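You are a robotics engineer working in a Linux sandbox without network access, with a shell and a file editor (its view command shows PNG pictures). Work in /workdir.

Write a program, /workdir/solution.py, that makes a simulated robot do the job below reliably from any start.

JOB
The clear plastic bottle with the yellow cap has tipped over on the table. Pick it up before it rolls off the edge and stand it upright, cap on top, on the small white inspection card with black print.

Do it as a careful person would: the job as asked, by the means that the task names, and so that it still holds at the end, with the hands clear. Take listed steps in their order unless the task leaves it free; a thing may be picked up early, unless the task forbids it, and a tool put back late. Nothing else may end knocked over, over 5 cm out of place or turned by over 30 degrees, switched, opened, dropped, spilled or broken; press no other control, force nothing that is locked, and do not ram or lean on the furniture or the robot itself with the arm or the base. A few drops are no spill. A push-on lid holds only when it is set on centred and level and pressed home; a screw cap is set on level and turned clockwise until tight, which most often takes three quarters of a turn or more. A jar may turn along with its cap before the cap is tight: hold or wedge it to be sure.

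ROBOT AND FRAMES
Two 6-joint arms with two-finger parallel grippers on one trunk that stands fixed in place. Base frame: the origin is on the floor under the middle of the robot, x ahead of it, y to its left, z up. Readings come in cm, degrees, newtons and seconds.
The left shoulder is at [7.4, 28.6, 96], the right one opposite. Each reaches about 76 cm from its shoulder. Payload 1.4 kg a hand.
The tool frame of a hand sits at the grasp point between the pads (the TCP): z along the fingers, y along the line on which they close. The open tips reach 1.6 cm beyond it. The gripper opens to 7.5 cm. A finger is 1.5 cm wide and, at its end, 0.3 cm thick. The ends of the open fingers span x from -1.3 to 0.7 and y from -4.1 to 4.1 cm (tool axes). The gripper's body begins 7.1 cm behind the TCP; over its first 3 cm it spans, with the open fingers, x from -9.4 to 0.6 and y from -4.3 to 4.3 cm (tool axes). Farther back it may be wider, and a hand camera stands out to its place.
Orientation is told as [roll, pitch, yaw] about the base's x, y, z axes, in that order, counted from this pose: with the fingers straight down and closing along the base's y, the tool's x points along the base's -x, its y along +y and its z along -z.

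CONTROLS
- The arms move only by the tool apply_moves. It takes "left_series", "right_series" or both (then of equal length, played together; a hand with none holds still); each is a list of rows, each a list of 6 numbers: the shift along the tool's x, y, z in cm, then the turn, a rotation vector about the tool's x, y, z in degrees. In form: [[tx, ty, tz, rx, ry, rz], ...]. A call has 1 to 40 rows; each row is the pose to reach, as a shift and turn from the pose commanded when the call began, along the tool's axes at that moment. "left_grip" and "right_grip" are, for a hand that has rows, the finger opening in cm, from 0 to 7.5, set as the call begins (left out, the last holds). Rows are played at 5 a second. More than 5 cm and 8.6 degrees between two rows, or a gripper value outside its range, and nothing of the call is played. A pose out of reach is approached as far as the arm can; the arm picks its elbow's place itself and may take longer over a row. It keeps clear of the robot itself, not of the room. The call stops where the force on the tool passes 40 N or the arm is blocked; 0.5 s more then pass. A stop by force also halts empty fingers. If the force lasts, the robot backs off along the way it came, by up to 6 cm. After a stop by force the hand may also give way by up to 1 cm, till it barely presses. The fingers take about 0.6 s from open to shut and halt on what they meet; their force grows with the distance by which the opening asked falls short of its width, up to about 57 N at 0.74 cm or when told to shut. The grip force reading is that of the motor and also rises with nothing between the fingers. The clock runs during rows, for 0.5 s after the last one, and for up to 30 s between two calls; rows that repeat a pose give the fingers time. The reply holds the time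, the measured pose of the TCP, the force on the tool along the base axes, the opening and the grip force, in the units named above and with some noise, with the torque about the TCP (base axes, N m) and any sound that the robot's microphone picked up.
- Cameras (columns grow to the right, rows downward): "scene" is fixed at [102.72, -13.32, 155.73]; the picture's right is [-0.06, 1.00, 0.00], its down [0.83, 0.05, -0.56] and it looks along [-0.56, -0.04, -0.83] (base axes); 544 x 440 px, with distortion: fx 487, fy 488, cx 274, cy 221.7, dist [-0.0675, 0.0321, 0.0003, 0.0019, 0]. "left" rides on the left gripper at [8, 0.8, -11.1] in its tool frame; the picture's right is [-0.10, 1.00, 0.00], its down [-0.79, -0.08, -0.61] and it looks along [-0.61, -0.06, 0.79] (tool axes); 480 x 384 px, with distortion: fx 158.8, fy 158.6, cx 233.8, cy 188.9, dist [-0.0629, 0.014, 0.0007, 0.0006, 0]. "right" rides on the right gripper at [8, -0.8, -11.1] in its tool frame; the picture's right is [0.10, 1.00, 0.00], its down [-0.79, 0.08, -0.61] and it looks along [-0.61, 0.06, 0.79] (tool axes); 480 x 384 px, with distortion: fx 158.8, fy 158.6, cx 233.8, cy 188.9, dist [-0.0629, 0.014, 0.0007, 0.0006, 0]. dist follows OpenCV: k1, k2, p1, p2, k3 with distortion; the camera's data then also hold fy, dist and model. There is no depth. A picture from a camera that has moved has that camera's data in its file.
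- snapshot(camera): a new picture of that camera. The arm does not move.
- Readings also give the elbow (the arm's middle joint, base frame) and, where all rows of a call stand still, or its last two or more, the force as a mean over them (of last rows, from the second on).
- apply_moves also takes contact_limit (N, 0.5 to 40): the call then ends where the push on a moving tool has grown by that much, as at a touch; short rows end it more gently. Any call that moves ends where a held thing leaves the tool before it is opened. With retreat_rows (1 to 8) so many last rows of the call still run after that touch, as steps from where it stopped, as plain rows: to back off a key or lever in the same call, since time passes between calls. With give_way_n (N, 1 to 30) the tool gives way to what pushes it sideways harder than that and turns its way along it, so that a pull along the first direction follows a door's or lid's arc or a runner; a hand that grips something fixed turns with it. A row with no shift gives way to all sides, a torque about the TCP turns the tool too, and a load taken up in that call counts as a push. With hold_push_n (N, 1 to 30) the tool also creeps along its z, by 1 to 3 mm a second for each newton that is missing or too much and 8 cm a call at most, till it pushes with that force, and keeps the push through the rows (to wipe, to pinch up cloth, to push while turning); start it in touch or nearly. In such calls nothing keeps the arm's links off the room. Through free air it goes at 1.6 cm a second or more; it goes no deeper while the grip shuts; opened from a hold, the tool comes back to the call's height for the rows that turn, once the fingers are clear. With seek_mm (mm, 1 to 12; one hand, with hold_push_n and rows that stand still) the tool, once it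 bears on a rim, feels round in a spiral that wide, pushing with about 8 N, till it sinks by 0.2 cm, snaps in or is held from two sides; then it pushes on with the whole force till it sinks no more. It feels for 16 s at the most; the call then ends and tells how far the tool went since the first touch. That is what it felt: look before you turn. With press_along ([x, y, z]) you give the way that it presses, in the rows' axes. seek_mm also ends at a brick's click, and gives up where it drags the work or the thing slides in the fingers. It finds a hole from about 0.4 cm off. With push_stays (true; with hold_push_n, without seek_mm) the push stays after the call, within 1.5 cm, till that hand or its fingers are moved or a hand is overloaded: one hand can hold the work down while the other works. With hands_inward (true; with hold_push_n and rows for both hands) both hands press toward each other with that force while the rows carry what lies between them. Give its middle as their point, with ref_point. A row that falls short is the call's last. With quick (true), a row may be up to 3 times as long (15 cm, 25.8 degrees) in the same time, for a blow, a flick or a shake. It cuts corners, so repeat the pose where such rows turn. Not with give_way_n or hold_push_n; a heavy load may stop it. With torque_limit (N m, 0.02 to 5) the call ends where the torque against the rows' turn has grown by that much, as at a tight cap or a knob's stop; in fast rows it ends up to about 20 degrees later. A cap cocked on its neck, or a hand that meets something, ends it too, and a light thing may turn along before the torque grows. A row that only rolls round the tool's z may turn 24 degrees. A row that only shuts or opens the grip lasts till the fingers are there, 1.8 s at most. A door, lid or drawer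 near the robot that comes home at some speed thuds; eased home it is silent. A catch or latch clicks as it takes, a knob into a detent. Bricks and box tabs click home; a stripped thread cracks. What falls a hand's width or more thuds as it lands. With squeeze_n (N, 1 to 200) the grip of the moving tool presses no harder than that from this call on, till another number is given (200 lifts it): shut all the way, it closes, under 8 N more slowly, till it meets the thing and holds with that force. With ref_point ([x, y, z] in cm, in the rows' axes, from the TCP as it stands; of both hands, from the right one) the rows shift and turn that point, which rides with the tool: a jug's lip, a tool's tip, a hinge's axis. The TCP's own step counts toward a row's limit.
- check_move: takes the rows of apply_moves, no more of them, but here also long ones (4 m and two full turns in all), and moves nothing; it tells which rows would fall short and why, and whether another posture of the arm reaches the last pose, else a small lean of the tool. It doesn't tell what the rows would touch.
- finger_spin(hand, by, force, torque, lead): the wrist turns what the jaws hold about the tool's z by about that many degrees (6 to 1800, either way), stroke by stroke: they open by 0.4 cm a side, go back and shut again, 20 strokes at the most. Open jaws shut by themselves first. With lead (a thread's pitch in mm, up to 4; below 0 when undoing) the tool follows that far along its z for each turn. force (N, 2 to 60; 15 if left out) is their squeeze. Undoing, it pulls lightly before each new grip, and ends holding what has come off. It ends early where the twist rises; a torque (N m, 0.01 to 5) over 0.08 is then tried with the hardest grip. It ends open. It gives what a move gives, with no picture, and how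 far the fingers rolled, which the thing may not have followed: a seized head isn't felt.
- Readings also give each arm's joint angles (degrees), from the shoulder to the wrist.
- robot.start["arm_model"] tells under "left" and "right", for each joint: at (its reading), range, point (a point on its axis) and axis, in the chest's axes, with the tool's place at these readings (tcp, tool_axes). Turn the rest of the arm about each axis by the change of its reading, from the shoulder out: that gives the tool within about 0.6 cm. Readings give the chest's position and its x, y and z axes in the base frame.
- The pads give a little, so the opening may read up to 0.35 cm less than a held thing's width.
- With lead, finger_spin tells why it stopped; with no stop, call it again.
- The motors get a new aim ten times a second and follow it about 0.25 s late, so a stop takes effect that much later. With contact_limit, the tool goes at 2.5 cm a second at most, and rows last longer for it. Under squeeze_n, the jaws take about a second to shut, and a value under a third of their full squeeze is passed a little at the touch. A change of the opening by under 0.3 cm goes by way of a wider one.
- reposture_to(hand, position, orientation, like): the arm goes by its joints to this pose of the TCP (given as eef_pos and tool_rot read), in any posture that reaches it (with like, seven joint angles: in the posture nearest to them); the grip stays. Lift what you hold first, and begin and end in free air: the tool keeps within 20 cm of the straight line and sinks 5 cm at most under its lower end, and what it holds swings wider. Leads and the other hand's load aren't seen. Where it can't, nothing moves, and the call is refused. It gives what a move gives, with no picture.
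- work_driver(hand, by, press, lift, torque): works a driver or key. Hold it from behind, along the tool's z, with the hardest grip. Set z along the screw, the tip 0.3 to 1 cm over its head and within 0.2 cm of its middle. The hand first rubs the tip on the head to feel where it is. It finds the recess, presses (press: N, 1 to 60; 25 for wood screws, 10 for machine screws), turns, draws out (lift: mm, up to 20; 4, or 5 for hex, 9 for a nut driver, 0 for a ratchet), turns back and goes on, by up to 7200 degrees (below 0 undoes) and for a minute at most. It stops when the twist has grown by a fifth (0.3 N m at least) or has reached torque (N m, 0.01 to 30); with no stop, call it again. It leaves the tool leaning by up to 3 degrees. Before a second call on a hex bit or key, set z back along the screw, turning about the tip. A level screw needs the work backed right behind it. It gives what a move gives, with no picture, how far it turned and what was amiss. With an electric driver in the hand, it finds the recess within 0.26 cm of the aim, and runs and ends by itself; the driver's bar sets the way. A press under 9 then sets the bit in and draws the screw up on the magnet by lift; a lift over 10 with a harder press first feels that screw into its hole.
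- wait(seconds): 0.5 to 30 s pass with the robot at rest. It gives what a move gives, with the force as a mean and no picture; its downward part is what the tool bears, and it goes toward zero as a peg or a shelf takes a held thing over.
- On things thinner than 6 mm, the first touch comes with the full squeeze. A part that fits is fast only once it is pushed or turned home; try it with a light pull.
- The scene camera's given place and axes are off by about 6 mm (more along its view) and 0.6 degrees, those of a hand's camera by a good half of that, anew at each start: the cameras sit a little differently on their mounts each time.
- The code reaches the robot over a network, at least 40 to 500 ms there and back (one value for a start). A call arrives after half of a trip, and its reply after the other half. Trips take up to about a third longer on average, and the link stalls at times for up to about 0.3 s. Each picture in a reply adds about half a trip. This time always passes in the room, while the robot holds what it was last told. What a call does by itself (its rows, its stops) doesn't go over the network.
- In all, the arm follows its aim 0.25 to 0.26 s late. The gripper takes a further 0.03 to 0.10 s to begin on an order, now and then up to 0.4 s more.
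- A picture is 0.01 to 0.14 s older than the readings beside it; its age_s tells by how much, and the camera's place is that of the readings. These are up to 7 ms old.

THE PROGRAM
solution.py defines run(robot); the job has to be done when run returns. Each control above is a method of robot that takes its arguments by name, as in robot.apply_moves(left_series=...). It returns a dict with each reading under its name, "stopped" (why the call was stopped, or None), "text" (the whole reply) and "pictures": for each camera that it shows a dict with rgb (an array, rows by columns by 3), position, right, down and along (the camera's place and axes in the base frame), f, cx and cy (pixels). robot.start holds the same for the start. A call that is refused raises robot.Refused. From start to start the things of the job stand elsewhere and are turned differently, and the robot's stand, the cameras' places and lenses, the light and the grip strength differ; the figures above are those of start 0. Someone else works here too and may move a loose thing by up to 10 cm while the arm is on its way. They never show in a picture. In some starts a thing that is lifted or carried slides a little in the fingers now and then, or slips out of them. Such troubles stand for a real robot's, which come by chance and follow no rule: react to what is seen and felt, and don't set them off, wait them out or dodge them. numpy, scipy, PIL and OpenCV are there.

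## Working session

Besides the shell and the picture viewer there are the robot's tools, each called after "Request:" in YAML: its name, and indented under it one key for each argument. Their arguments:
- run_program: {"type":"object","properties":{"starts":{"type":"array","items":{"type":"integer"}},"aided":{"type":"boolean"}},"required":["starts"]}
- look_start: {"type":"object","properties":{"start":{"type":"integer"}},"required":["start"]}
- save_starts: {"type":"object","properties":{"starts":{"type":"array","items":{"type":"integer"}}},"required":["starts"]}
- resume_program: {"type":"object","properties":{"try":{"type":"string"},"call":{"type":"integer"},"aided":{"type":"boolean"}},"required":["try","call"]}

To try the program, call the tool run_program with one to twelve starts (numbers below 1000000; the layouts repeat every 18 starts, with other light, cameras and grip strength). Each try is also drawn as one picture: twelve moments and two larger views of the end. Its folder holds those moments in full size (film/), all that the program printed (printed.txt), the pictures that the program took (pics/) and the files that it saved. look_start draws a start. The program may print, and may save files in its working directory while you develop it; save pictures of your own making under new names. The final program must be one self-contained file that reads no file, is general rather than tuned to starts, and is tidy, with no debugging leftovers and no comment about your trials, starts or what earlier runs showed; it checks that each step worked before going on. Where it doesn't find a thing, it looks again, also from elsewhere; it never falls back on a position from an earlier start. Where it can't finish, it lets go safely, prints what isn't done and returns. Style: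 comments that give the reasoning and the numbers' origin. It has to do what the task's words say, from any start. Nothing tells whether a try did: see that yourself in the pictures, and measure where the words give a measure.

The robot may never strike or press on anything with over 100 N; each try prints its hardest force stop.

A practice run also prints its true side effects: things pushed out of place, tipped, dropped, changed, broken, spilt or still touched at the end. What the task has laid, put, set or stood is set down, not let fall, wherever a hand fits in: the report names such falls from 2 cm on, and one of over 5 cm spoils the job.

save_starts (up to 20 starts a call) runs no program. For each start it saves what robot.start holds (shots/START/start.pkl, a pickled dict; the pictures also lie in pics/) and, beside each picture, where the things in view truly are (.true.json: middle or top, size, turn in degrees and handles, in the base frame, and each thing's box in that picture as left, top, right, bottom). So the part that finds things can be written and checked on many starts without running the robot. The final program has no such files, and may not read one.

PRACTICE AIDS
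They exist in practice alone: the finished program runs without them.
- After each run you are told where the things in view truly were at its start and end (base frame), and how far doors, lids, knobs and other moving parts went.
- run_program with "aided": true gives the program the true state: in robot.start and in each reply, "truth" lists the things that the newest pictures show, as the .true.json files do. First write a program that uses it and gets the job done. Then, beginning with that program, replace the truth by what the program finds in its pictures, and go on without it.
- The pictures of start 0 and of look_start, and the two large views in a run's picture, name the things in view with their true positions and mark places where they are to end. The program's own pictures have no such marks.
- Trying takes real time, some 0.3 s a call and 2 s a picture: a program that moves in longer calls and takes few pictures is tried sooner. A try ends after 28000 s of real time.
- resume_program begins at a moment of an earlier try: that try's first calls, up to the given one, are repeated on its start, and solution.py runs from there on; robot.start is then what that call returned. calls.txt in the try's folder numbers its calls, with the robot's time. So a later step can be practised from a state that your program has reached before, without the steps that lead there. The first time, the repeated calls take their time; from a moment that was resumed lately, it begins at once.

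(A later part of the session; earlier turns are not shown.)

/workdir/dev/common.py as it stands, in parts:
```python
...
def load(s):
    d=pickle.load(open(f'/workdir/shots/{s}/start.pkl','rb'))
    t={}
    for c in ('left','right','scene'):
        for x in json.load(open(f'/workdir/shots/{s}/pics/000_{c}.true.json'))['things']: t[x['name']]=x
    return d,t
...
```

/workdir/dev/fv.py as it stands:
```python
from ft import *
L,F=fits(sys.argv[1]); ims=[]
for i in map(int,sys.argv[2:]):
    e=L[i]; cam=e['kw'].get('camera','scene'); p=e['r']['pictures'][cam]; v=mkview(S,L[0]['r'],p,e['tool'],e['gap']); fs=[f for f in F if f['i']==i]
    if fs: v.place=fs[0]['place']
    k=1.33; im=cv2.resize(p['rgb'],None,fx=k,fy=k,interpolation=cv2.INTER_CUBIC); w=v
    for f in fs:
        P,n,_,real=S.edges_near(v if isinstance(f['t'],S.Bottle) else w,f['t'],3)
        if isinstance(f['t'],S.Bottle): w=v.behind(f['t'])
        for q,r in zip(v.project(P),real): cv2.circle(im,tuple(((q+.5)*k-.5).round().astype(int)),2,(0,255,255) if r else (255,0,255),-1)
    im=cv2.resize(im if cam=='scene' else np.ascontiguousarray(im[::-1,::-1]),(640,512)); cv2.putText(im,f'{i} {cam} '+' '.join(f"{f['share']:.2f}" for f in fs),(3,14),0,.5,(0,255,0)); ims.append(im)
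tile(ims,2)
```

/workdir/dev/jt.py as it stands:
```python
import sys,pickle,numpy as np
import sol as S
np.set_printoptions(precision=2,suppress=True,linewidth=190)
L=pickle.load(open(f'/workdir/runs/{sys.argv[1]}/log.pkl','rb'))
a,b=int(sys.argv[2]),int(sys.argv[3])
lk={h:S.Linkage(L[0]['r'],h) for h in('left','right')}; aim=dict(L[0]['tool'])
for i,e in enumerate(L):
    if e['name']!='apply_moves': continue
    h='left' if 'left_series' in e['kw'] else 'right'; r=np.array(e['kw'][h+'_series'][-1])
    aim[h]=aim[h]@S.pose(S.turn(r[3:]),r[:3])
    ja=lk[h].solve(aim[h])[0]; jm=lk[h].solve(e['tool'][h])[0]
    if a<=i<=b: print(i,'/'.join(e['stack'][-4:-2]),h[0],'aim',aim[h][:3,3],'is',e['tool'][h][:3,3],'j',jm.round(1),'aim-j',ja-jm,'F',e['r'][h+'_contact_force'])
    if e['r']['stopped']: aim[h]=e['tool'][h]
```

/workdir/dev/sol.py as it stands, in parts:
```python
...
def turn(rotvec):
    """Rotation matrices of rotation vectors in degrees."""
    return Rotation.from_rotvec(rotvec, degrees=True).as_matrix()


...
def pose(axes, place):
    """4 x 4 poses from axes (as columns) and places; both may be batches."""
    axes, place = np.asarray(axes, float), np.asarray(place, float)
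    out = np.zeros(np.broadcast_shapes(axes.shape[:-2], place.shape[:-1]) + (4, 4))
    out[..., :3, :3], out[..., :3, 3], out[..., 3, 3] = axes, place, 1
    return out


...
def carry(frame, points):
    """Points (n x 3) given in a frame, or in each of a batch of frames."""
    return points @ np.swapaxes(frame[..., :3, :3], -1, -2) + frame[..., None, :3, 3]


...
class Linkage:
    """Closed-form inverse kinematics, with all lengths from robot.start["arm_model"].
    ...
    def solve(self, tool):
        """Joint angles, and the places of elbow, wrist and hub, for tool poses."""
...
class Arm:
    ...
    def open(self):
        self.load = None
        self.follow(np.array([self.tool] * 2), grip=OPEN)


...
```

```bash
cd /workdir/dev; python tl.py 015_start3 20 62; python tl.py 015_start13 22 56;  python tl.py 015_start20 22 42; python ft.py 015_start20 28 38 | grep -v see_load
```

```text
20 step/step/hand_over/clear_away/park/travel/fly l 38.5 15 [ 34.1  30.1 100.1] gap 7.49 ([68.2, -0.6, 83.8], -144.0, 73) [-28.7 -30.7  24.7]   
21 step/step/stand r 40.5 6 [66.2 -2.9 85.4] gap 5.54 ([66.9, -4.1, 84.8], -142.0, 61) [-0.9 -1.2 -0.4]   
22 step/step/stand r 42.3 5 [65.  -7.6 86.7] gap 5.54 ([65.5, -8.6, 86.5], -141.0, 47) [-0.6 -0.9 -0.3]   
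23 step/step/stand r 43.9 3 [65.  -7.6 86.6] gap 6.58 ([64.9, -6.8, 84.7], -139.0, 29) [ 1.6 -0.8  1. ]   
24 step/step/stand r 45.5 3 [65.  -7.7 86.6] gap 5.52 ([64.9, -6.9, 84.6], -140.0, 34) [ 1.6 -0.9  1. ]   
25 step/step/stand r 47.4 6 [ 63.6 -12.4  87.5] gap 5.52 ([63.5, -11.8, 85.3], -142.0, 20) [ 1.9 -0.7  1.1]   
26 step/step/stand r 49.5 6 [ 62.1 -18.1  87.8] gap 5.52 ([62.0, -17.9, 85.5], -145.0, 6) [ 2.1 -0.3  0.9]   
27 step/step/stand r 51.5 6 [ 60.9 -22.9  87.4] gap 5.52 ([60.9, -22.9, 85.1], -149.0, 13) [2.1 0.  1. ]   
28 step/step/stand/aim_at_card/look snapshot ['right']  
29 step/step/stand r 53.6 3 [ 60.9 -22.8  87.3] gap 5.52 ([60.9, -23.0, 85.1], -149.0, 13) [ 2.  -0.2  0.9]   
30 step/step/stand/aim_at_card/look snapshot ['right']  
31 step/step/stand r 55.7 3 [ 60.9 -22.8  87.2] gap 5.52 ([60.9, -23.0, 85.0], -149.0, 13) [ 2.1 -0.2  0.9]   
32 step/step/stand/aim_at_card/look snapshot ['right']  
33 step/step/stand r 57.8 3 [ 60.9 -22.8  87.3] gap 5.52 ([60.9, -22.9, 85.1], -149.0, 13) [ 2.  -0.1  0.9]   
34 step/step/stand/aim_at_card/look snapshot ['right']  
35 step/step/stand r 59.9 3 [ 60.9 -22.7  87.3] gap 5.52 ([60.9, -22.9, 85.1], -149.0, 13) [ 2.  -0.2  0.9]   
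36 step/step/stand/aim_at_card/look snapshot ['right']  
37 step/step/stand r 62.0 3 [ 61.  -22.9  87.3] gap 5.52 ([61.0, -22.9, 85.0], -149.0, 13) [ 2.1 -0.   1. ]   
38 step/step/stand/aim_at_card/look snapshot ['right']  
39 step/step/stand/move/fly r 64.7 6 [ 60.3 -19.6  87.2] gap 5.52 ([60.4, -20.2, 85.0], -150.0, 15) [ 2.  -0.5  0.9]  card->[57.7, -13.6, 76.3]  
40 step/step/stand/move/fly r 66.5 5 [ 59.6 -16.8  87.1] gap 5.52 ([59.8, -17.4, 85.0], -150.0, 16) [ 1.9 -0.5  0.9]  card->[56.6, -11.2, 76.3]  
41 step/step/stand/move/fly r 68.3 5 [ 59.7 -16.8  87.1] gap 5.52 ([59.8, -17.4, 85.0], -150.0, 16) [ 2.  -0.5  0.9]   
42 step/step/stand/move/fly r 69.9 4 [ 59.6 -16.7  87.1] gap 5.52 ([59.8, -17.4, 85.0], -150.0, 16) [ 1.9 -0.6  0.9]   
43 step/step/stand/move/fly r 71.7 5 [ 59.7 -16.8  87.1] gap 5.52 ([59.8, -17.4, 85.0], -150.0, 16) [ 2.  -0.6  0.9]   
44 step/step/stand/move/fly r 73.3 4 [ 59.6 -16.6  87.1] gap 5.52 ([59.8, -17.3, 85.0], -150.0, 16) [ 1.9 -0.6  0.9]   
45 step/step/stand r 75.1 5 [ 60.9 -19.1  87.2] gap 5.52 ([60.9, -19.1, 85.0], -148.0, 14) [1.9 0.  1. ]   
46 step/step/stand r 76.6 4 [ 60.6 -22.4  87.2] gap 5.52 ([60.5, -22.3, 85.0], -147.0, 15) [2.  0.2 0.9]   
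47 step/step/stand/aim_at_card/look snapshot ['right']  
48 step/step/stand/find_card_again/look snapshot ['right']  
49 step/step/stand r 79.6 4 [ 61.  -20.2  87.1] gap 5.52 ([60.9, -20.7, 85.0], -146.0, 17) [ 1.9 -0.4  0.8]   
50 step/step/stand r 81.0 3 [ 60.1 -18.7  87.2] gap 5.52 ([60.1, -19.2, 85.0], -145.0, 18) [ 2.  -0.4  0.9]   
51 step/step/stand/aim_at_card/look snapshot ['right']  
52 step/step/stand/find_card_again/look snapshot ['right']  
53 step/step/put_down r 84.6 6 [ 62.2 -18.3  87.2] gap 5.52 ([62.4, -18.7, 85.0], -145.0, 16) [ 2.1 -0.3  0.9]   
54 step/step/put_down/touch_down/touch_down r 86.6 6 [ 62.4 -18.2  87.2] gap 5.52 ([62.6, -18.6, 85.0], -145.0, 16) [ 2.  -0.3  0.9]   
55 step/step/put_down/touch_down/touch_down r 88.6 6 [ 62.7 -18.1  87.1] gap 5.52 ([63.0, -18.6, 85.0], -145.0, 16) [ 2.  -0.4  0.8]   
56 step/step/put_down/touch_down/touch_down r 90.4 5 [ 63.  -18.1  87. ] gap 5.51 ([63.4, -18.5, 85.0], -145.0, 16) [ 1.9 -0.4  0.9]   
57 step/step/put_down/touch_down/touch_down r 92.2 5 [ 63.4 -18.   86.9] gap 5.51 ([63.9, -18.4, 85.0], -145.0, 17) [ 1.8 -0.4  0.9]   
58 step/step/put_down/touch_down/touch_down r 94.0 5 [ 62.6 -18.2  87.3] gap 5.5 ([62.9, -18.6, 85.0], -145.0, 16) [ 2.2 -0.3  0.9]   
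59 step/step/put_down/touch_down/touch_down r 95.8 5 [ 61.4 -18.5  87.3] gap 5.5 ([61.5, -18.8, 85.0], -145.0, 16) [ 2.1 -0.2  1. ]   
60 step/step/put_down/touch_down/touch_down r 97.4 4 [ 60.4 -18.6  87.2] gap 5.5 ([60.3, -19.0, 85.0], -144.0, 18) [ 2.1 -0.2  0.9]   
61 step/step/put_down/let_go/open r 98.6 2 [ 60.4 -18.7  87.2] gap 7.5 ([59.8, -20.3, 85.0], -139.0, 9) [ 2.5 -1.2  0.2]   
62 step/step/put_down/let_go/look snapshot ['right']  
22 step/step/hand_over/shut r 38.0 4 [ 66.1 -10.   84.5] gap 5.55 ([66.7, -11.5, 84.6], -129.0, 85) [-1.1 -0.2 -1.2]   
23 step/step/hand_over/open l 39.1 2 [62.  -9.1 86.5] gap 7.51 ([66.7, -11.5, 84.2], -130.0, 85) [0.3 1.5 5.5]   
24 step/step/hand_over/clear_away l 40.7 5 [57.4 -4.7 89. ] gap 7.51 ([66.7, -11.5, 84.2], -130.0, 85) [ 0.4  1.5 12.4]   
25 step/step/hand_over/clear_away/park/travel/fly l 44.8 17 [ 33.8  30.  100.4] gap 7.51 ([66.7, -11.4, 84.2], -130.0, 85) [-27.4 -41.4  24.4]   
26 step/step/stand r 46.6 5 [ 67.5 -10.2  87.6] gap 5.55 ([68.1, -11.6, 87.7], -130.0, 82) [-1.1 -0.2 -1.1]   
27 step/step/stand r 48.2 5 [ 68.9 -11.4  86.4] gap 5.51 ([69.2, -12.8, 86.6], -137.0, 68) [-0.9 -0.4 -1.1]   
28 step/step/stand r 49.9 5 [ 69.8 -12.6  88. ] gap 5.51 ([70.0, -13.8, 88.4], -140.0, 54) [-0.8 -0.5 -0.9]   
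29 step/step/stand r 51.5 5 [ 70.  -13.7  88.8] gap 5.51 ([70.0, -14.7, 89.2], -145.0, 40) [-0.6 -0.5 -0.8]   
30 step/step/stand r 53.2 5 [ 69.7 -14.7  89.2] gap 5.51 ([69.6, -15.5, 89.7], -150.0, 27) [-0.5 -0.5 -0.7]   
31 step/step/stand r 54.6 3 [ 70.  -14.6  89.7] gap 6.62 ([68.5, -13.7, 85.0], -156.0, 13) [ 4.7 -0.7  1.5]   
32 step/step/stand r 56.3 3 [ 70.  -14.6  90.1] gap 3.15 ([67.8, -12.9, 84.8], -162.0, 27) [ 5.8 -0.1  1.6]   
33 step/step/stand r 58.1 6 [ 70.  -15.3  90.9] gap 3.15 ([68.7, -14.3, 85.0], -167.0, 14) [5.9 0.  1.7]   
34 step/step/put_down r 60.4 6 [ 70.6 -15.3  96.2] gap 2.94 ([68.3, -14.3, 87.2], -167.0, 11) [ 9.1 -0.3  2.2]   
35 step/step/put_down r 62.3 6 [ 70.6 -16.6  96. ] gap 2.94 ([67.4, -13.5, 88.0], -177.0, 24) [ 8.9 -0.2  2.2]   
36 step/step/put_down r 64.1 6 [ 70.2 -17.9  94.9] gap 2.94 ([66.7, -12.8, 88.2], 175.0, 37) [ 8.9 -0.2  2.2]   
37 step/step/put_down r 66.0 6 [ 69.7 -19.3  93.1] gap 2.94 ([66.5, -12.5, 88.1], 167.0, 50) [ 8.8 -0.2  2.2]   
38 step/step/put_down r 67.8 6 [ 68.9 -20.6  90. ] gap 2.94 ([66.5, -12.6, 86.8], 161.0, 62) [ 8.7 -0.2  2.3]   
39 step/step/put_down r 69.7 6 [ 67.2 -22.   87. ] gap 2.94 ([66.1, -13.4, 85.6], 156.0, 73) [ 8.5 -0.2  2.3]   
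40 step/step/put_down r 71.5 6 [ 66.  -23.4  85.6] gap 2.94 ([66.8, -14.7, 85.9], 156.0, 83) [8.5 0.  2.2]   
41 step/step/put_down r 73.3 5 [ 64.7 -24.4  83.7] gap 2.94 ([66.6, -15.9, 85.0], 161.0, 89) [ 8.5 -0.   2.2]   
42 step/step/put_down/touch_down/touch_down r 75.0 5 [ 64.8 -24.5  81.7] gap 2.94 ([66.8, -16.0, 83.0], 159.0, 88) [8.5 0.1 2.2]   
43 step/step/put_down/touch_down/touch_down r 76.5 4 [ 64.7 -24.1  80.5] gap 2.94 ([66.7, -15.9, 81.8], 160.0, 89) [8.3 0.1 2.2]   
44 step/step/put_down/touch_down/touch_down r 77.8 3 [ 64.5 -24.3  79.7] gap 2.94 ([66.5, -15.9, 81.0], 159.0, 88) [8.5 0.1 2.2]   
45 step/step/put_down/touch_down/touch_down r 78.8 2 [ 64.7 -24.3  79.4] gap 2.94 ([66.7, -15.9, 80.8], 160.0, 89) [8.5 0.  2.2]   
46 step/step/put_down/touch_down/touch_down r 80.1 3 [ 64.6 -24.1  78.6] gap 2.94 ([66.6, -15.9, 79.9], 160.0, 89) [8.3 0.1 2.2]   
47 step/step/put_down/touch_down/touch_down r 81.1 2 [ 64.6 -24.3  78.1] gap 2.94 ([66.6, -16.0, 79.4], 159.0, 89) [8.4 0.1 2.2]   
48 step/step/put_down/touch_down/touch_down r 82.3 2 [ 64.7 -24.2  78. ] gap 2.94 ([66.7, -16.0, 79.4], 161.0, 89) [8.3 0.1 2.1]   
49 step/step/put_down r 84.3 5 [ 64.9 -24.4  82.3] gap 2.94 ([67.0, -16.2, 83.5], 159.0, 89) [8.3 0.1 2.3]   
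50 step/step/put_down r 86.0 5 [ 64.8 -24.3  84.1] gap 2.94 ([66.9, -16.2, 85.3], 158.0, 88) [8.2 0.2 2.2]   
51 step/step/put_down r 87.4 4 [ 64.6 -24.3  83.7] gap 2.94 ([66.7, -16.2, 84.9], 158.0, 88) [8.1 0.2 2.2]   
52 step/step/put_down/touch_down/touch_down r 89.1 5 [ 64.7 -24.4  81.8] gap 2.94 ([66.8, -16.2, 83.0], 156.0, 88) [8.3 0.1 2.2]   
53 step/step/put_down/touch_down/touch_down r 90.6 4 [ 64.8 -24.3  80.6] gap 2.94 ([66.8, -16.1, 81.9], 157.0, 88) [8.3 0.1 2.2]   
54 step/step/put_down/touch_down/touch_down r 91.8 3 [ 64.5 -24.3  79.8] gap 2.94 ([66.6, -16.1, 81.0], 156.0, 88) [8.2 0.1 2.2]   
55 step/step/put_down/touch_down/touch_down r 92.9 2 [ 64.7 -24.4  79.4] gap 2.94 ([66.8, -16.0, 80.6], 157.0, 88) [8.4 0.1 2.3]   
56 step/step/put_down/touch_down/touch_down r 94.1 3 [ 64.7 -24.2  78.8] gap 2.94 ([66.8, -16.0, 80.1], 158.0, 88) [8.2 0.2 2.2]   
22 step/step/stand r 41.5 6 [72.6 -5.6 87.7] gap 5.6 ([72.6, -7.0, 87.6], -145.0, 66) [-0.7 -0.6 -1. ]   
23 step/step/stand r 43.3 5 [73.5 -7.2 87.3] gap 5.6 ([73.4, -8.9, 87.4], -144.0, 53) [-0.7 -0.9 -1.2]   
24 step/step/stand r 45.1 5 [73.  -8.8 87. ] gap 5.6 ([72.7, -10.2, 87.3], -143.0, 38) [-0.5 -0.8 -1. ]   
25 step/step/stand r 46.8 3 [73.1 -8.8 87.7] gap 6.62 ([72.4, -8.7, 84.8], -143.0, 25) [ 2.6 -1.4  0.5]   
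26 step/step/stand r 48.4 3 [73.1 -8.8 87.6] gap 4.72 ([71.8, -8.0, 84.6], -139.0, 32) [ 3.2 -0.8  0.4]   
27 step/step/stand r 50.2 5 [72.3 -9.7 88.2] gap 4.7 ([71.1, -9.2, 84.9], -140.0, 23) [ 3.4 -0.7  0.5]   
28 step/step/stand r 51.9 5 [ 71.6 -10.5  91. ] gap 4.7 ([70.5, -10.3, 87.6], -142.0, 18) [ 3.5 -0.7  0.6]   
29 step/step/stand r 53.5 4 [ 70.6 -11.5  91. ] gap 4.7 ([69.8, -11.7, 87.4], -145.0, 9) [ 3.6 -0.6  0.8]   
30 step/step/stand r 55.1 4 [ 69.9 -12.2  90.8] gap 4.69 ([69.1, -12.7, 87.1], -148.0, 8) [ 3.8 -0.4  0.8]   
31 step/step/stand/aim_at_card/look snapshot ['right']  
32 step/step/stand/move/fly r 57.8 6 [ 73.2 -15.3  90.9] gap 4.7 ([72.5, -15.3, 87.3], -149.0, 3) [ 3.6 -0.1  0.7]   
33 step/step/stand/move/fly r 59.5 5 [ 75.9 -18.   90.7] gap 4.7 ([75.3, -17.9, 87.0], -150.0, 2) [ 3.7 -0.2  0.7]   
34 step/step/stand/aim_at_card/look snapshot ['right']  
35 step/step/stand/find_card_again/look snapshot ['right']  
36 step/step/stand/find_card_again/look snapshot ['scene']  
37 step/step/stand r 63.7 6 [ 72.8 -22.4  91. ] gap 4.7 ([72.1, -22.2, 87.4], -150.0, 3) [ 3.7 -0.1  0.7]   
38 step/step/stand r 65.5 5 [ 70.4 -26.1  91.2] gap 4.7 ([69.8, -25.8, 87.6], -150.0, 4) [ 3.6 -0.   0.7]   
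39 step/step/stand/aim_at_card/look snapshot ['right']  
40 step/step/stand/move/fly r 67.9 5 [ 72.2 -22.9  90.8] gap 4.7 ([71.5, -23.1, 87.3], -150.0, 3) [ 3.5 -0.4  0.6]   
41 step/step/stand/move/fly r 69.5 4 [ 73.7 -20.3  90.4] gap 4.7 ([73.1, -20.5, 86.8], -150.0, 3) [ 3.6 -0.4  0.7]   
42 step/step/stand/move/fly r 71.0 4 [ 75.3 -17.7  90.2] gap 4.7 ([74.8, -18.1, 86.6], -150.0, 2) [ 3.6 -0.5  0.8]   
31 right stand/aim_at_card 1.0 [ 75.93 -18.22  76.75] [-0.03  0.01  1.  ] from [ 74.91 -18.28  76.2 ] mount [ 0.5 -0.2  0.4]
34 right stand/aim_at_card 0.0 [ 75.93 -18.22  76.75] [-0.03  0.01  1.  ] from [ 75.93 -18.22  76.75] mount [ 0.5 -0.2  0.4]
35 right locate_card/find_card 0.57 [ 89.04 -26.26  76.64] [-0.07 -0.02  1.  ] from [ 89.  -26.   76.2] mount [ 0.5 -0.2  0.4]
36 scene locate_card/find_card 1.0 [ 74.91 -18.18  76.61] [0.   0.01 1.  ] from [ 75.  -18.   76.2] mount [0. 0. 0.]
```

```bash
cd /workdir/dev; python ft.py 015_start3 28 28;  python ft.py 015_start3 38 38; python fv.py 015_start3 28 38 47 51; cat > sl.py <<'EOF'
# natural slides in the hand, from the true poses
import sys,pickle,glob,numpy as np
import sol as S
from common import *
for pat in sys.argv[1:]:
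  for f in sorted(glob.glob(f'/workdir/runs/{pat}/log.pkl')):
    L=pickle.load(open(f,'rb')); run=f.split('/')[-2]
    for h in('left','right'):
        last=None
        for i,e in enumerate(L):
            if e['name']!='apply_moves': continue
            t=e['truth'].get('cleaner bottle')
            if not 2<e['gap'][h]<6.2: last=None; continue
            if not t: continue
            c=S.carry(np.linalg.inv(e['tool'][h]),np.array([t['centre']]))[0]
            if last is not None and np.hypot(*(c-last)[[0,2]])>1.0: print(run,h,i,'/'.join(e['stack'][-4:-2]),last,c,e['gap'][h])
            last=c
EOF
python sl.py '00[7-9]*' '01*'
```

```text
28 right see_load/fit_bottle 0.24 [ 60.73 -23.29  79.71] [0.02 0.01 1.  ] from [ 60.89 -22.89  79.59] mount [ 0.2  0.1 -0. ]
28 right see_load/fit_bottle 0.47 [ 64.11 -21.6   83.12] [-0.3  -0.09  0.95] from [ 60.89 -22.89  79.59] mount [ 0.2  0.1 -0. ]
28 right see_load/fit_bottle 0.43 [ 64.31 -21.55  83.01] [-0.28 -0.08  0.96] from [ 60.89 -22.89  79.59] mount [ 0.2  0.1 -0. ]
28 right see_load/fit_bottle 0.14 [ 59.29 -23.96  78.46] [0.01 0.02 1.  ] from [ 60.89 -22.88  77.09] mount [ 0.2  0.1 -0. ]
38 right see_load/fit_bottle 0.22 [ 61.04 -23.03  80.  ] [-0.04  0.    1.  ] from [ 60.97 -22.89  79.43] mount [ 0.2  0.1 -0. ]
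38 right see_load/fit_bottle 0.52 [ 63.13 -22.02  82.95] [-0.2  -0.06  0.98] from [ 60.97 -22.89  79.43] mount [ 0.2  0.1 -0. ]
38 right see_load/fit_bottle 0.52 [ 63.29 -21.97  83.07] [-0.27 -0.08  0.96] from [ 60.97 -22.89  79.43] mount [ 0.2  0.1 -0. ]
38 right see_load/fit_bottle 0.2 [ 59.47 -23.93  78.18] [0.01 0.02 1.  ] from [ 60.98 -22.89  76.93] mount [ 0.2  0.1 -0. ]
38 right stand/aim_at_card 1.0 [ 58.49 -15.74  77.12] [-0.05 -0.01  1.  ] from [ 59.11 -16.02  76.2 ] mount [ 0.2  0.1 -0. ]
007_start0 right 19 stand/travel [-1.4 -0.8 -0.4] [-0.2 -0.1 -0.6] 5.63
007_start7 left 54 hand_over/travel [-5.7 -0.8  3.8] [-5.9 -0.5  4.8] 5.6
007_start7 right 64 stand/travel [-1.3 -0.5 -0.7] [-0.3 -0.1 -0.4] 5.66
008_start18 right 18 stand/travel [-1.4 -0.8  0.1] [-0.1  0.4 -0.3] 5.67
008_start20 right 18 stand/travel [-1.2 -0.5 -1.5] [ 0.1 -0.1 -0.9] 5.59
008_start22 left 8 step/pick [-4.3 -0.5  3.8] [0.2 0.5 5.5] 4.68
008_start22 left 24 hand_over/travel [-4.2 -0.4  4. ] [1.  0.8 6.1] 2.06
008_start27 left 7 step/pick [-3.4  0.1  4.9] [0.7 0.1 6.7] 4.09
008_start29 right 18 stand/travel [-1.2 -0.9 -0.2] [ 0.  -0.3 -0.1] 5.65
008_start41 right 21 stand/travel [-0.7  1.7 -2.2] [-2.2 -0.1 -2.4] 5.64
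008_start42 left 18 stand/travel [-0.6 -1.1 -1.3] [-2.  -1.1 -1.7] 5.61
008_start44 right 18 stand/travel [-1.6 -1.4 -0.6] [ 0.6 -0.2  0.6] 5.61
008_start7 left 8 hand_over/travel [-3.8 -0.2  4.5] [-3.7 -0.4  5.6] 5.59
008_start7 right 18 stand/travel [-1.  -0.3 -1. ] [-0.1 -0.5 -0.6] 5.66
010_start19 left 7 step/pick [-5.9  0.1  2.7] [-3.5 -0.1  4.7] 5.51
010_start21 right 18 stand/travel [-1.5 -1.2 -0.7] [-0.1 -0.4 -0.5] 5.52
010_start23 right 18 stand/travel [-0.4  1.4 -2. ] [-2.   0.3 -2. ] 5.58
010_start24 left 8 hand_over/travel [-4.8 -0.4  3.7] [-5.2 -1.3  4.7] 5.52
010_start25 left 8 hand_over/travel [-3.7 -0.5  4.5] [-3.9 -0.3  5.6] 5.57
010_start26 right 18 stand/travel [-1.3 -1.9 -1. ] [ 0.7 -0.4  0.2] 5.64
010_start28 left 20 step/pick [-4.7 -0.3  4.3] [-1.1 -0.3  6.6] 4.92
010_start33 right 18 stand/travel [-0.2  0.2 -1.4] [-1.4 -0.1 -1.6] 5.56
010_start36 right 18 stand/travel [-1.3 -0.8 -0.5] [-0.1  0.2 -0.8] 5.57
011_start22 right 19 stand/travel [-0.8 -0.4 -1.3] [ 0.3 -0.3 -0.6] 5.5
011_start28 left 7 step/pick [-2.8 -0.4  3. ] [-0.   0.1  4.6] 5.65
011_start37 left 8 hand_over/travel [-4.   0.1  1.4] [-5.1 -0.8  1.1] 5.55
011_start38 right 18 stand/travel [-1.2 -0.5 -0.7] [ 0.4 -0.1 -0.5] 5.5
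011_start39 right 18 stand/travel [-1.7 -1.1 -0.3] [-0.3 -0.4 -0. ] 5.6
011_start43 left 8 hand_over/travel [-2.7 -0.4  4.1] [-3.1 -0.4  5.1] 5.52
011_start43 right 18 stand/travel [-0.9 -0.4 -1.2] [ 0.6 -0.3 -1. ] 5.43
011_start45 right 18 stand/travel [-0.9 -0.6 -1.4] [ 0.  -0.3 -1. ] 5.56
011_start46 right 18 stand/travel [-0.8  0.7 -1.4] [-1.8 -0.1 -1.4] 5.61
011_start47 right 18 stand/travel [-1.2 -1.  -0.9] [-0.1 -0.3 -0.7] 5.54
012_start27 right 18 step/stand [-1.3 -0.6 -1.4] [-0.4 -0.5 -0.8] 5.57
012_start38 right 18 step/stand [-1.4 -0.5 -1.3] [ 0.  -0.5 -0.9] 5.56
012_start49 left 8 step/hand_over [-0.3  1.   4.8] [0.5 0.5 3.9] 5.66
012_start55 left 8 step/hand_over [-3.7 -0.1  2. ] [-4.9 -0.8  1.7] 5.63
012_start57 right 18 step/stand [-1.5 -1.3 -0.4] [-0.1  0.  -0.2] 5.55
013_start0 right 18 stand/follow [-1.6 -0.9  0.1] [-0.4 -0.1 -0.1] 5.69
013_start1 left 8 hand_over/follow [-3.9  0.1  1.8] [-5.1 -0.9  1.4] 5.58
013_start11 right 24 stand/follow [-1.3 -1.  -0.9] [-0.  -0.4 -0.8] 5.56
013_start13 left 8 hand_over/follow [-0.8  0.9  5.9] [-0.1  0.3  5. ] 5.55
013_start13 right 48 pick/follow [-0.6 -0.  -0.6] [2.8 0.1 0.6] 4.97
013_start13 right 56 stand/follow [ 2.7 -0.3  0.6] [ 6.5 -0.3 -0.5] 2.89
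013_start13 right 80 stand/follow [-1.6  0.1  0.1] [-0.6 -0.5  0.3] 5.51
013_start14 right 37 pick/follow [-1.8  0.3 -1.5] [ 1.6  0.4 -0.2] 5.07
013_start2 right 37 stand/follow [-1.1 -0.5 -1.5] [ 0.1 -0.5 -0.7] 5.62
013_start3 right 34 stand/follow [-1.6 -1.2 -0.4] [-0.3  0.  -0.3] 5.6
013_start5 right 20 stand/follow [-0.5  1.5 -1.1] [-3.3  0.1 -0.8] 5.67
013_start8 right 18 stand/follow [-1.5 -1.8 -0.9] [ 0.5 -0.9  0.3] 5.58
013_start9 right 30 stand/follow [-1.  -0.6 -1. ] [-0.2 -0.6 -0.5] 5.53
014_start5 right 23 stand/follow [-0.5  1.3 -1.2] [ 1.3 -0.9 -1.1] 5.71
014_start5 right 24 stand/follow [ 1.3 -0.9 -1.1] [-0.3  0.2 -0.8] 5.71
014_start6 left 8 hand_over/follow [-3.3 -0.7  2.8] [-1.6 -0.1  3.2] 5.69
014_start6 left 9 hand_over/follow [-1.6 -0.1  3.2] [-3.8 -1.   3.1] 5.69
014_start6 left 27 hand_over/follow [-4.6 -0.4  2.8] [-3.6 -1.   3.4] 5.53
014_start6 left 28 hand_over/follow [-3.6 -1.   3.4] [-4.9 -0.8  3.4] 5.53
015_start1 left 10 hand_over/follow [-3.2  0.1  2. ] [-4.7 -0.3  1.5] 5.59
015_start13 left 15 hand_over/follow [-0.2  0.5  5.1] [3.  0.2 4.8] 5.6
015_start13 left 16 hand_over/follow [3.  0.2 4.8] [-6.4  2.   5.4] 5.6
015_start13 left 17 fly/follow [-6.4  2.   5.4] [-0.1  1.4  5.4] 5.6
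015_start13 right 34 put_down/follow [5.9 0.  1.7] [ 9.1 -0.3  2.2] 2.94
015_start9 left 20 hand_over/follow [-2.   0.1  4.6] [1.9 0.  5.7] 5.6
```

View /workdir/pics/a.png

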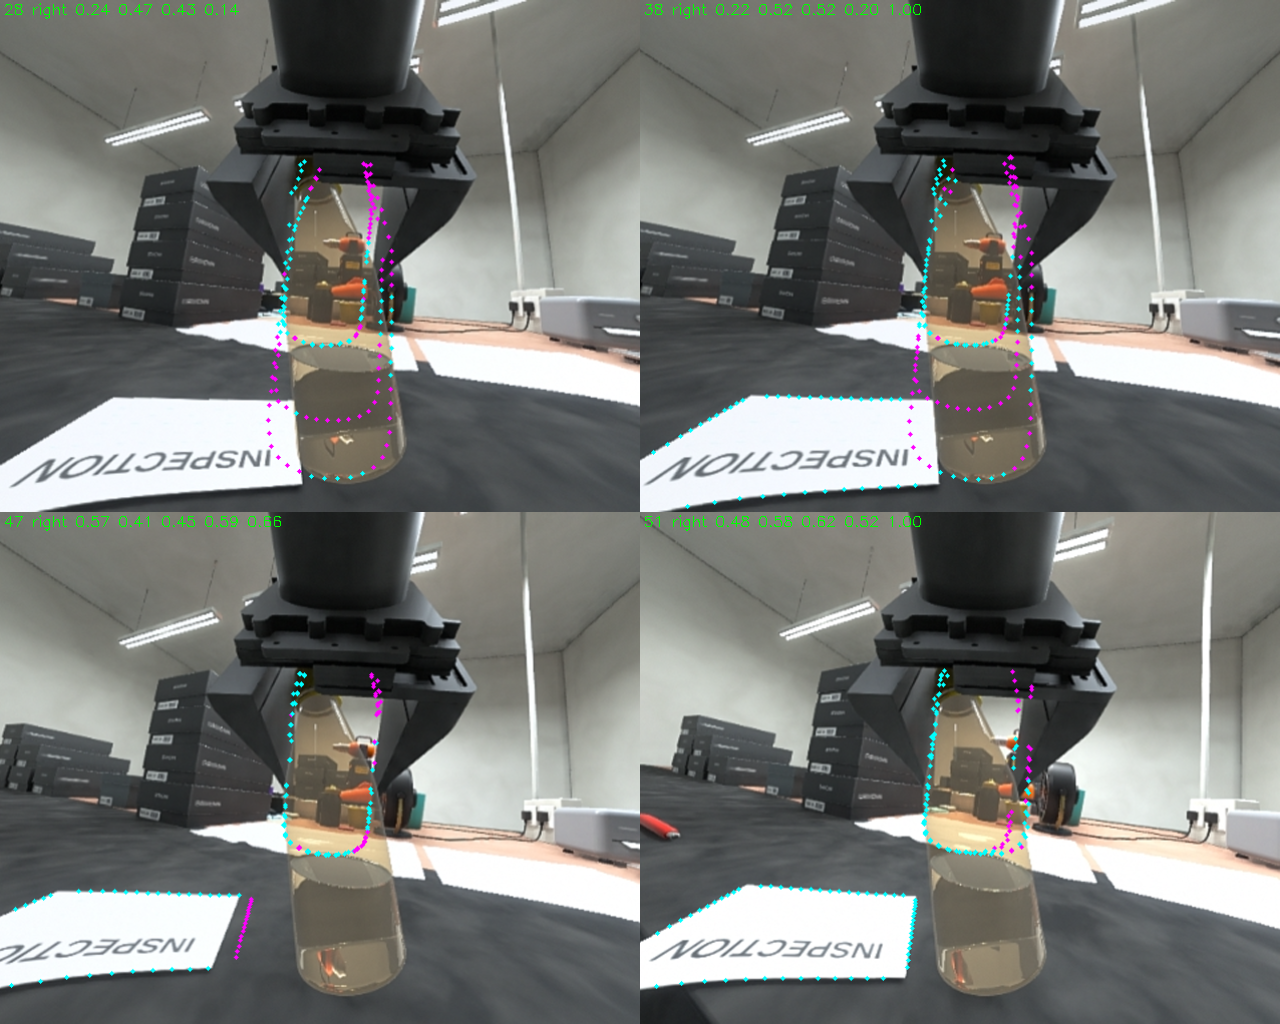

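```bash
cd /workdir/dev; python tl.py 015_start13 5 22; python jt.py 015_start13 6 19; python tl.py 014_start6 6 11; python jt.py 014_start6 6 11; python tl.py 014_start5 21 25; python jt.py 014_start5 21 25
```

```text
5 step/step/pick/move/fly l 10.3 7 [67.2 -0.4 80.7] gap 7.49 ([72.8, 0.9, 78.8], -90.0, 91) [-1.   1.3  5.8]   
6 step/step/pick/shut l 12.1 4 [67.2 -0.3 80.7] gap 5.6 ([72.8, 0.6, 78.8], -87.0, 91) [-1.   1.   5.8]   
7 step/step/pick l 13.6 4 [67.  -0.3 83.3] gap 5.6 ([72.6, 0.6, 81.1], -88.0, 91) [-0.7  1.   6. ]   
8 step/step/hand_over l 15.3 5 [67.9 -0.5 84.8] gap 5.6 ([73.4, -0.5, 82.6], -96.0, 90) [-0.5  0.9  5.9]   
9 step/step/hand_over l 17.0 5 [68.8 -0.7 85.1] gap 5.6 ([74.1, -1.9, 83.1], -110.0, 88) [-0.4  0.9  5.7]   
10 step/step/hand_over l 18.6 5 [69.8 -1.  86.3] gap 5.6 ([74.5, -3.5, 84.6], -123.0, 85) [-0.3  0.7  5.5]   
11 step/step/hand_over l 20.3 5 [70.1 -1.2 87.2] gap 5.6 ([73.8, -4.6, 85.7], -136.0, 83) [-0.3  0.5  5.2]   
12 step/step/hand_over l 21.9 5 [68.4 -1.5 87.2] gap 5.6 ([71.3, -5.4, 85.7], -148.0, 83) [-0.2  0.5  5.1]   
13 step/step/hand_over/travel/fly r 25.6 15 [ 63.9 -12.7  88.3] gap 7.48 ([71.3, -5.4, 85.7], -148.0, 83) [-0.6 -3.2 10.2]   
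14 step/step/hand_over/look snapshot ['right']  
15 step/step/hand_over l 28.2 6 [69.7 -5.9 88.1] gap 5.6 ([72.3, -8.4, 83.7], -138.0, 85) [3.  0.2 4.8]   
16 step/step/hand_over l 29.9 5 [62.2 -8.8 86.5] gap 5.6 ([68.9, -12.5, 90.4], -128.0, 79) [-6.4  2.   5.4]   
17 step/step/hand_over/travel/fly r 31.8 6 [ 61.1 -20.2  87. ] gap 7.48 ([66.8, -11.5, 84.7], -129.0, 85) [-2.3 -1.  10.4]   
18 step/step/hand_over/look snapshot ['right']  
19 step/step/hand_over/move/fly r 34.1 5 [ 64.6 -15.7  85. ] gap 7.48 ([66.8, -11.5, 84.8], -129.0, 85) [-0.8  0.4  4.6]   
20 step/step/hand_over/look snapshot ['right']  
21 step/step/hand_over/move/fly r 36.4 6 [ 66.1 -10.   84.6] gap 7.48 ([66.8, -11.5, 84.8], -129.0, 85) [-1.1 -0.  -1.2]   
22 step/step/hand_over/shut r 38.0 4 [ 66.1 -10.   84.5] gap 5.55 ([66.7, -11.5, 84.6], -129.0, 85) [-1.1 -0.2 -1.2]   
6 step/pick l aim [67.15 -0.19 79.85] is [67.2  -0.32 80.65] j [ 31.8  71.6  50.5   0.2 117.1  16.1] aim-j [-0.09  0.91 -0.38  0.05 -0.13 -0.22] F [-7.0, 4.1, 1.0]
7 pick/follow l aim [68.02 -0.72 86.5 ] is [67.03 -0.31 83.35] j [ 31.9  68.6  49.7   4.5 117.   16. ] aim-j [-0.15 -1.7  -1.07 -1.31 -0.03 -0.12] F [-1.0, -0.8, -4.0]
8 hand_over/follow l aim [68.69 -0.72 87.6 ] is [67.87 -0.53 84.82] j [ 30.2  66.3  52.7   0.1 108.9   8.8] aim-j [-0.21 -1.79 -0.06 -1.98 -0.11 -0.34] F [14.2, -8.5, -4.2]
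9 hand_over/follow l aim [69.75 -0.94 88.1 ] is [68.84 -0.67 85.11] j [27.2 65.6 55.7 -6.  94.6 -1.3] aim-j [-0.14 -1.57 -0.43 -2.22 -0.11 -0.42] F [2.6, -2.3, -3.0]
10 hand_over/follow l aim [70.54 -1.19 87.42] is [69.8  -1.03 86.27] j [ 24.2  66.6  53.5  -7.7  79.9 -10.6] aim-j [-0.18  0.43 -1.55 -1.24 -0.3  -0.27] F [-12.1, 4.5, 0.3]
11 hand_over/follow l aim [70.62 -1.4  88.28] is [70.07 -1.22 87.16] j [ 21.5  69.1  47.3  -3.7  65.7 -19.4] aim-j [-0.2   0.42 -1.74 -0.64 -0.89 -0.5 ] F [-11.0, 3.5, -0.5]
12 hand_over/follow l aim [69.18 -1.8  90.82] is [68.41 -1.49 87.2 ] j [ 20.2  68.3  47.9  -0.6  54.7 -27.4] aim-j [-0.11 -2.07 -0.57 -2.16 -0.63 -0.15] F [13.5, -5.8, -3.7]
13 fly/follow r aim [ 63.91 -12.49  87.94] is [ 63.93 -12.72  88.28] j [  1.8  66.8  83.9 -64.3  40.7  81.9] aim-j [ 0.25  0.63 -0.25 -0.49  0.23  0.06] F [-5.2, -1.0, 3.1]
15 hand_over/follow l aim [69.81 -6.14 88.45] is [69.67 -5.92 88.1 ] j [ 24.9  77.4  29.4   4.6  65.8 -14.8] aim-j [ 0.08 -0.07  0.28 -1.4  -0.04  0.34] F [-12.9, 6.1, 1.5]
16 hand_over/follow l aim [62.66 -9.7  90.49] is [62.18 -8.85 86.51] j [ 32.3  59.2  67.6 -14.5  79.   -4.4] aim-j [ 0.22 -2.6   0.38 -3.39 -0.62  0.26] F [11.3, -6.8, -3.5]
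17 fly/follow r aim [ 60.93 -20.4   86.27] is [ 61.1  -20.25  87.02] j [-7.6 66.2 67.6 -9.4 14.9 51.1] aim-j [-0.19  1.12 -0.29 -0.09 -0.55  0.15] F [-5.2, 2.2, 1.9]
19 fly/follow r aim [ 64.57 -15.45  84.57] is [ 64.58 -15.68  84.97] j [ -2.6  78.5  49.2 -10.7  18.   60. ] aim-j [ 0.24  0.43 -0.37  0.82  0.46 -0.16] F [-11.0, 0.4, 2.8]
6 step/step/pick/shut l 10.8 4 [63.5 -5.9 77.8] gap 5.69 ([67.8, -6.5, 78.8], -89.0, 90) [-3.5 -0.9  2.7]   
7 step/step/pick l 12.2 4 [63.6 -6.  81. ] gap 5.69 ([67.9, -6.5, 81.8], -90.0, 91) [-3.3 -0.7  2.8]   
8 step/step/hand_over l 13.9 5 [63.6 -4.8 81.5] gap 5.69 ([67.1, -5.5, 80.8], -98.0, 91) [-1.6 -0.1  3.2]   
9 step/step/hand_over l 15.6 5 [64.4 -3.1 82. ] gap 5.69 ([68.5, -5.6, 83.5], -109.0, 85) [-3.8 -1.   3.1]   
10 step/step/hand_over l 17.2 5 [64.9 -1.2 82.2] gap 5.69 ([68.4, -4.8, 84.1], -122.0, 81) [-4.  -1.   3.3]   
11 step/step/hand_over l 18.7 4 [65.3  0.2 83.1] gap 5.69 ([68.0, -4.2, 85.1], -132.0, 79) [-4.2 -1.1  3.5]   
6 step/pick l aim [63.15 -5.47 76.81] is [63.48 -5.94 77.75] j [ 34.8  78.4  35.9  18.3 109.5  33.3] aim-j [-0.16 -0.18  1.88 -0.65 -0.05 -0.37] F [-3.3, 0.3, 1.1]
7 pick/follow l aim [64.43 -6.37 83.54] is [63.58 -6.05 80.96] j [ 34.7  75.8  34.2  22.3 109.1  33.2] aim-j [-0.11 -1.56 -0.77 -0.8   0.29 -0.19] F [9.7, -7.0, -4.1]
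8 hand_over/follow l aim [64.81 -5.33 84.83] is [63.65 -4.81 81.55] j [ 32.6  68.9  47.8  12.4 102.2  25. ] aim-j [-0.19 -2.11 -0.29 -2.24 -0.27 -0.45] F [2.9, -1.3, -3.7]
9 hand_over/follow l aim [65.34 -3.45 84.81] is [64.41 -3.1  81.96] j [28.6 64.5 58.7  0.7 89.6 12.2] aim-j [-0.23 -2.08  0.48 -2.61 -0.57 -0.41] F [8.8, -4.6, -2.4]
10 hand_over/follow l aim [65.81 -1.56 85.14] is [64.93 -1.23 82.24] j [24.4 63.2 62.8 -4.2 75.8  0.1] aim-j [-0.22 -2.03  0.25 -2.35 -0.75 -0.16] F [3.0, -1.8, -2.7]
11 hand_over/follow l aim [65.93  0.01 84.05] is [65.26  0.2  83.07] j [21.  63.3 61.6 -2.7 64.1 -9.4] aim-j [-0.14 -0.04 -0.51 -1.83 -0.46 -0.36] F [-3.3, -0.3, 0.5]
21 step/step/hand_over/clear_away l 31.9 5 [61.5  0.8 88.6] gap 7.51 ([69.0, -9.4, 85.5], -138.0, 80) [-2.6  0.3 12.8]   
22 step/step/hand_over/clear_away/park/travel l 35.7 16 [ 33.9  30.  100.2] gap 7.51 ([69.0, -9.4, 85.5], -138.0, 80) [-29.9 -39.4  23.3]   
23 step/step/stand r 37.3 5 [ 68.9 -11.   84.9] gap 5.71 ([67.4, -11.7, 84.0], -138.0, 73) [ 1.3 -0.9 -1.1]   
24 step/step/stand r 38.9 5 [ 67.4 -15.   85.2] gap 5.71 ([67.2, -15.6, 85.8], -138.0, 59) [-0.3  0.2 -0.8]   
25 step/step/stand r 40.5 3 [ 67.6 -15.   85.4] gap 6.62 ([68.3, -12.0, 84.8], -151.0, 27) [1.  1.1 2.8]   
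21 clear_away/follow l aim [61.56  0.87 89.61] is [61.46  0.79 88.62] j [ 21.1  48.4  79.3  -8.2  60.1 -16.4] aim-j [-0.2  -1.03  0.39 -0.51 -0.46 -0.23] F [6.8, -3.3, -1.2]
22 travel/follow l aim [ 33.98  30.16 100.72] is [ 33.94  29.96 100.2 ] j [  0.3  -3.  101.8  65.7  90.3   0.2] aim-j [-0.44 -0.39 -0.77  0.53 -0.02  0.1 ] F [0.6, -1.6, -1.7]
23 stand/follow r aim [ 69.41 -11.13  86.35] is [ 68.93 -11.02  84.89] j [ 3.4 77.1 46.2 -8.9 38.  53.2] aim-j [-0.16 -0.54 -1.15 -0.38 -0.23  0.41] F [-6.1, 0.9, -1.4]
24 stand/follow r aim [ 68.18 -15.21  87.69] is [ 67.44 -15.02  85.16] j [ 1.4 64.  63.6 -5.6 46.  37.8] aim-j [-0.25 -1.74 -0.73 -0.85 -0.32  0.09] F [9.9, 0.3, -6.3]
25 step/stand r aim [ 68.18 -15.21  87.69] is [ 67.58 -15.04  85.39] j [ 1.4 64.  63.2 -5.5 46.1 37.7] aim-j [-0.24 -1.7  -0.37 -0.98 -0.4   0.14] F [2.5, 0.5, -2.2]
```

```bash
cd /workdir; cat > solution.py <<'EOF'
def run(robot):
    def show(r):
        t=[x for x in r.get('truth') or [] if x['name']=='cleaner bottle']
        p=list((r.get('pictures') or {}).values())
        print(r.get('time_s'),r.get('left_eef_pos'),t and (t[0]['centre'],t[0]['tilt']),[q.get('age_s') for q in p],r['text'][:60].replace('\n',' '))
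    show(robot.start)
    for i in range(16): show(robot.snapshot(camera='scene'))
    show(robot.wait(seconds=0.5))
EOF
```

```text
(no output)
```

Request:
resume_program:
  try: "015_start13"
  call: 16
  aided: true

```text
start 13: the program ran to its end; ended at 35 s after 17 calls; force stops 0; side effects: cleaner bottle is still touched; picture: runs/016_start13/film.png
truly, at the start (base frame, cm): cleaner bottle middle [72.8, 0.9, 78.8], turned -90.0 degrees; inspection card middle [74.8, -23.4, 76.1], turned -178.0 degrees; pen middle [61.5, 1.6, 76.4], turned -90.0 degrees
truly, at the end (base frame, cm): cleaner bottle middle [67.6, -11.8, 86.9], turned -128.0 degrees; inspection card middle [74.8, -23.4, 76.1], turned -178.0 degrees; bottle cap middle [73.7, -17.0, 88.1], turned -128.0 degrees; pen middle [61.5, 1.6, 76.4], turned -90.0 degrees; foam sheet middle [96.0, -4.5, 76.4], its own corners [[82.6, 15.8, 76.4], [82.5, -24.9, 76.4], [109.5, -24.9, 76.2], [109.4, 15.9, 76.1]], 100% lying open
29.9 [62.19, -8.85, 86.52] ([68.9, -12.5, 90.4], 79) [] time_s: 29.9 left_eef_pos: [62.19, -8.85, 86.52] left_tool_r
None None ([68.9, -12.6, 90.3], 79) [0.099] taken
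None None ([68.6, -12.4, 89.4], 79) [0.086] taken
None None ([68.2, -12.2, 88.2], 81) [0.084] taken
None None ([67.8, -12.0, 87.2], 82) [0.105] taken
None None ([67.8, -12.0, 87.1], 82) [0.092] taken
None None ([67.7, -11.9, 87.0], 81) [0.08] taken
None None ([67.6, -11.9, 87.0], 81) [0.111] taken
None None ([67.6, -11.9, 87.0], 81) [0.108] taken
None None ([67.6, -11.9, 86.9], 81) [0.086] taken
None None ([67.6, -11.9, 86.9], 81) [0.106] taken
None None ([67.6, -11.8, 86.9], 81) [0.094] taken
None None ([67.6, -11.8, 86.9], 81) [0.091] taken
None None ([67.6, -11.8, 86.9], 81) [0.089] taken
None None ([67.6, -11.8, 86.9], 81) [0.11] taken
None None ([67.6, -11.8, 86.9], 81) [0.087] taken
None None ([67.6, -11.8, 86.9], 81) [0.085] taken
34.6 [62.85, -9.36, 88.45] ([67.6, -11.8, 86.9], 81) [] time_s: 34.6 left_eef_pos: [62.85, -9.36, 88.45] left_tool_r
```

```bash
cd /workdir/dev; cat > os.py.tmp <<'EOF'
EOF
rm os.py.tmp; cat > osc.py <<'EOF'
import sys,pickle,glob,numpy as np
import sol as S
np.set_printoptions(precision=1,suppress=True,linewidth=190)
R=[]
for pat in sys.argv[1:]:
  for f in sorted(glob.glob(f'/workdir/runs/{pat}/log.pkl')):
    L=pickle.load(open(f,'rb')); run=f.split('/')[-2]
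    lk={h:S.Linkage(L[0]['r'],h) for h in('left','right')}; aim=dict(L[0]['tool']); seg=[]
    def flush():
        if len(seg)>=4:
            z=np.array([s[0] for s in seg]); 
            for s in seg: R.append((s[0]-np.median(z),)+s[1:])
        seg.clear()
    for i,e in enumerate(L):
        if e['name']!='apply_moves': continue
        h='left' if 'left_series' in e['kw'] else 'right'; r=np.array(e['kw'][h+'_series'])
        A=np.concatenate([aim[h][None],aim[h]@S.pose(S.turn(r[:,3:]),r[:,:3])]); aim[h]=e['tool'][h] if e['r']['stopped'] else A[-1]
        t=e['truth'].get('cleaner bottle')
        if not 5.3<e['gap'][h]<6 or 'touch_down' in e['stack'] or 'shut' in e['stack']:
            if e['gap']['left']>6 or h=='left': flush()
            continue
        if t: J=np.diff(lk[h].solve(A)[0],axis=0); seg.append((t['centre'][2]-e['tool'][h][2,3]-(e['tool'][h][:3,:3]@c0[h])[2] if seg else 0.,run,i,h,e['stack'][-4],J[:,1],J[:,2])) if seg else (globals().setdefault('c0',{}).__setitem__(h,S.carry(np.linalg.inv(e['tool'][h]),np.array([t['centre']]))[0]),seg.append((0.,run,i,h,e['stack'][-4],J[:,1],J[:,2])))
    flush()
print(len(R),np.percentile([abs(r[0]) for r in R],[50,80,90,95,99]))
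for r in sorted(R,key=lambda r:-abs(r[0]))[:14]: print('%.1f'%r[0],*r[1:])
print('fastest')
for r in sorted(R,key=lambda r:-abs(r[-1]).mean())[:12]: print('%.1f'%r[0],*r[1:])
EOF
python osc.py '014*' '015*'
```

```text
345 [0.1 0.2 0.3 0.6 1.6]
5.6 015_start13 16 left hand_over [-2.2 -1.5 -4.5 -6.6 -5.8] [ 1.7  3.   9.  13.  11.5]
-3.0 015_start13 15 left hand_over [0.4 3.8 2.1 2.1 1.7 0.9] [-0.  -4.2 -4.2 -4.1 -3.4 -1.8]
-2.0 014_start6 8 left hand_over [-0.6 -0.1 -3.  -2.1 -1.6] [-1.1 -1.7  7.9  5.   4. ]
1.7 014_start8 37 right stand [-0.5 -1.5 -1.  -1.5 -2.  -1.9] [ 0.  -2.3 -0.4  2.3  2.   1.9]
-1.5 015_start1 9 left hand_over [-1.5 -0.5 -0.4 -1.9 -1.5 -1.2] [-1.6 -1.1 -1.3  5.6  3.7  3.2]
1.4 014_start8 38 right stand [-1.9 -1.8 -1.8 -1.7 -1.6 -1.6] [1.9 1.9 1.9 1.9 1.9 1.9]
-1.0 014_start6 27 left hand_over [ 0.2 -0.2 -0.1 -2.7 -1.8] [-1.4 -1.1 -1.3  7.1  4.5]
0.8 015_start9 45 right stand [-0.8 -3.4 -1.9 -2.4 -2.3 -2.1] [1.4 2.2 1.9 3.  2.9 2.5]
0.8 014_start8 39 right stand [-1.5 -1.5 -1.4 -1.3 -1.3 -1.2] [1.8 1.8 1.8 1.8 1.8 1.8]
-0.7 014_start1 7 left pick [-3.4 -0.6 -0.6 -0.5] [-0.6 -0.5 -0.6 -0.7]
-0.7 015_start1 7 left pick [-2.9 -0.6 -0.6] [-1.5 -0.5 -0.6]
-0.7 015_start13 141 right fly [0.9 0.9 0.9 1.  1. ] [-1.4 -1.5 -1.6 -1.6 -1.7]
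0.7 015_start9 46 right stand [-1.9 -1.8 -1.7 -1.6 -1.6 -1.5] [2.3 2.  1.9 1.7 1.6 1.5]
0.7 015_start14 31 right stand [-0.7 -0.6 -0.5 -0.4 -0. ] [1.9 1.8 1.8 1.8 0. ]
fastest
5.6 015_start13 16 left hand_over [-2.2 -1.5 -4.5 -6.6 -5.8] [ 1.7  3.   9.  13.  11.5]
-0.0 015_start4 22 right stand [-0.   4.5  4.6  0.7 -3.6 -1.8] [ -0.  -12.  -11.3  -3.1   3.1   2.2]
-0.1 015_start14 11 left hand_over [-2.  -2.  -2.3 -2.4 -3. ] [3.1 4.5 5.1 5.1 6.2]
0.2 014_start0 22 right stand [0.  1.5 1.7 1.9 1.8] [-0.  -6.  -5.5 -5.7 -5.4]
-2.0 014_start6 8 left hand_over [-0.6 -0.1 -3.  -2.1 -1.6] [-1.1 -1.7  7.9  5.   4. ]
-0.1 015_start9 74 right stand [-0.3 -2.6 -2.4 -2.2] [0.3 6.2 4.8 4.4]
0.0 015_start11 57 right fly [1.7 1.9 2.1 2.5] [-3.1 -3.5 -3.9 -4.7]
0.0 015_start9 32 left hand_over [-0.3  7.   0.8 -3.2 -1.2] [ 0.5 -9.8 -1.4  4.1  2.7]
-0.1 015_start11 29 right fly [1.7 1.8 2.  2.3] [-3.  -3.3 -3.7 -4.2]
-0.0 015_start11 52 right stand [-0.  -2.3 -2.1 -1.9] [-0.4  5.5  4.   3.6]
-0.0 014_start7 22 left hand_over [ 0.3  7.   0.6 -3.1 -1.1 -0.9] [-2.2 -9.1 -0.1  4.1  2.6  2.2]
-0.0 014_start0 24 right stand [-2.3 -2.2 -2.1 -2.1 -2. ] [3.5 3.4 3.3 3.2 3.2]
```

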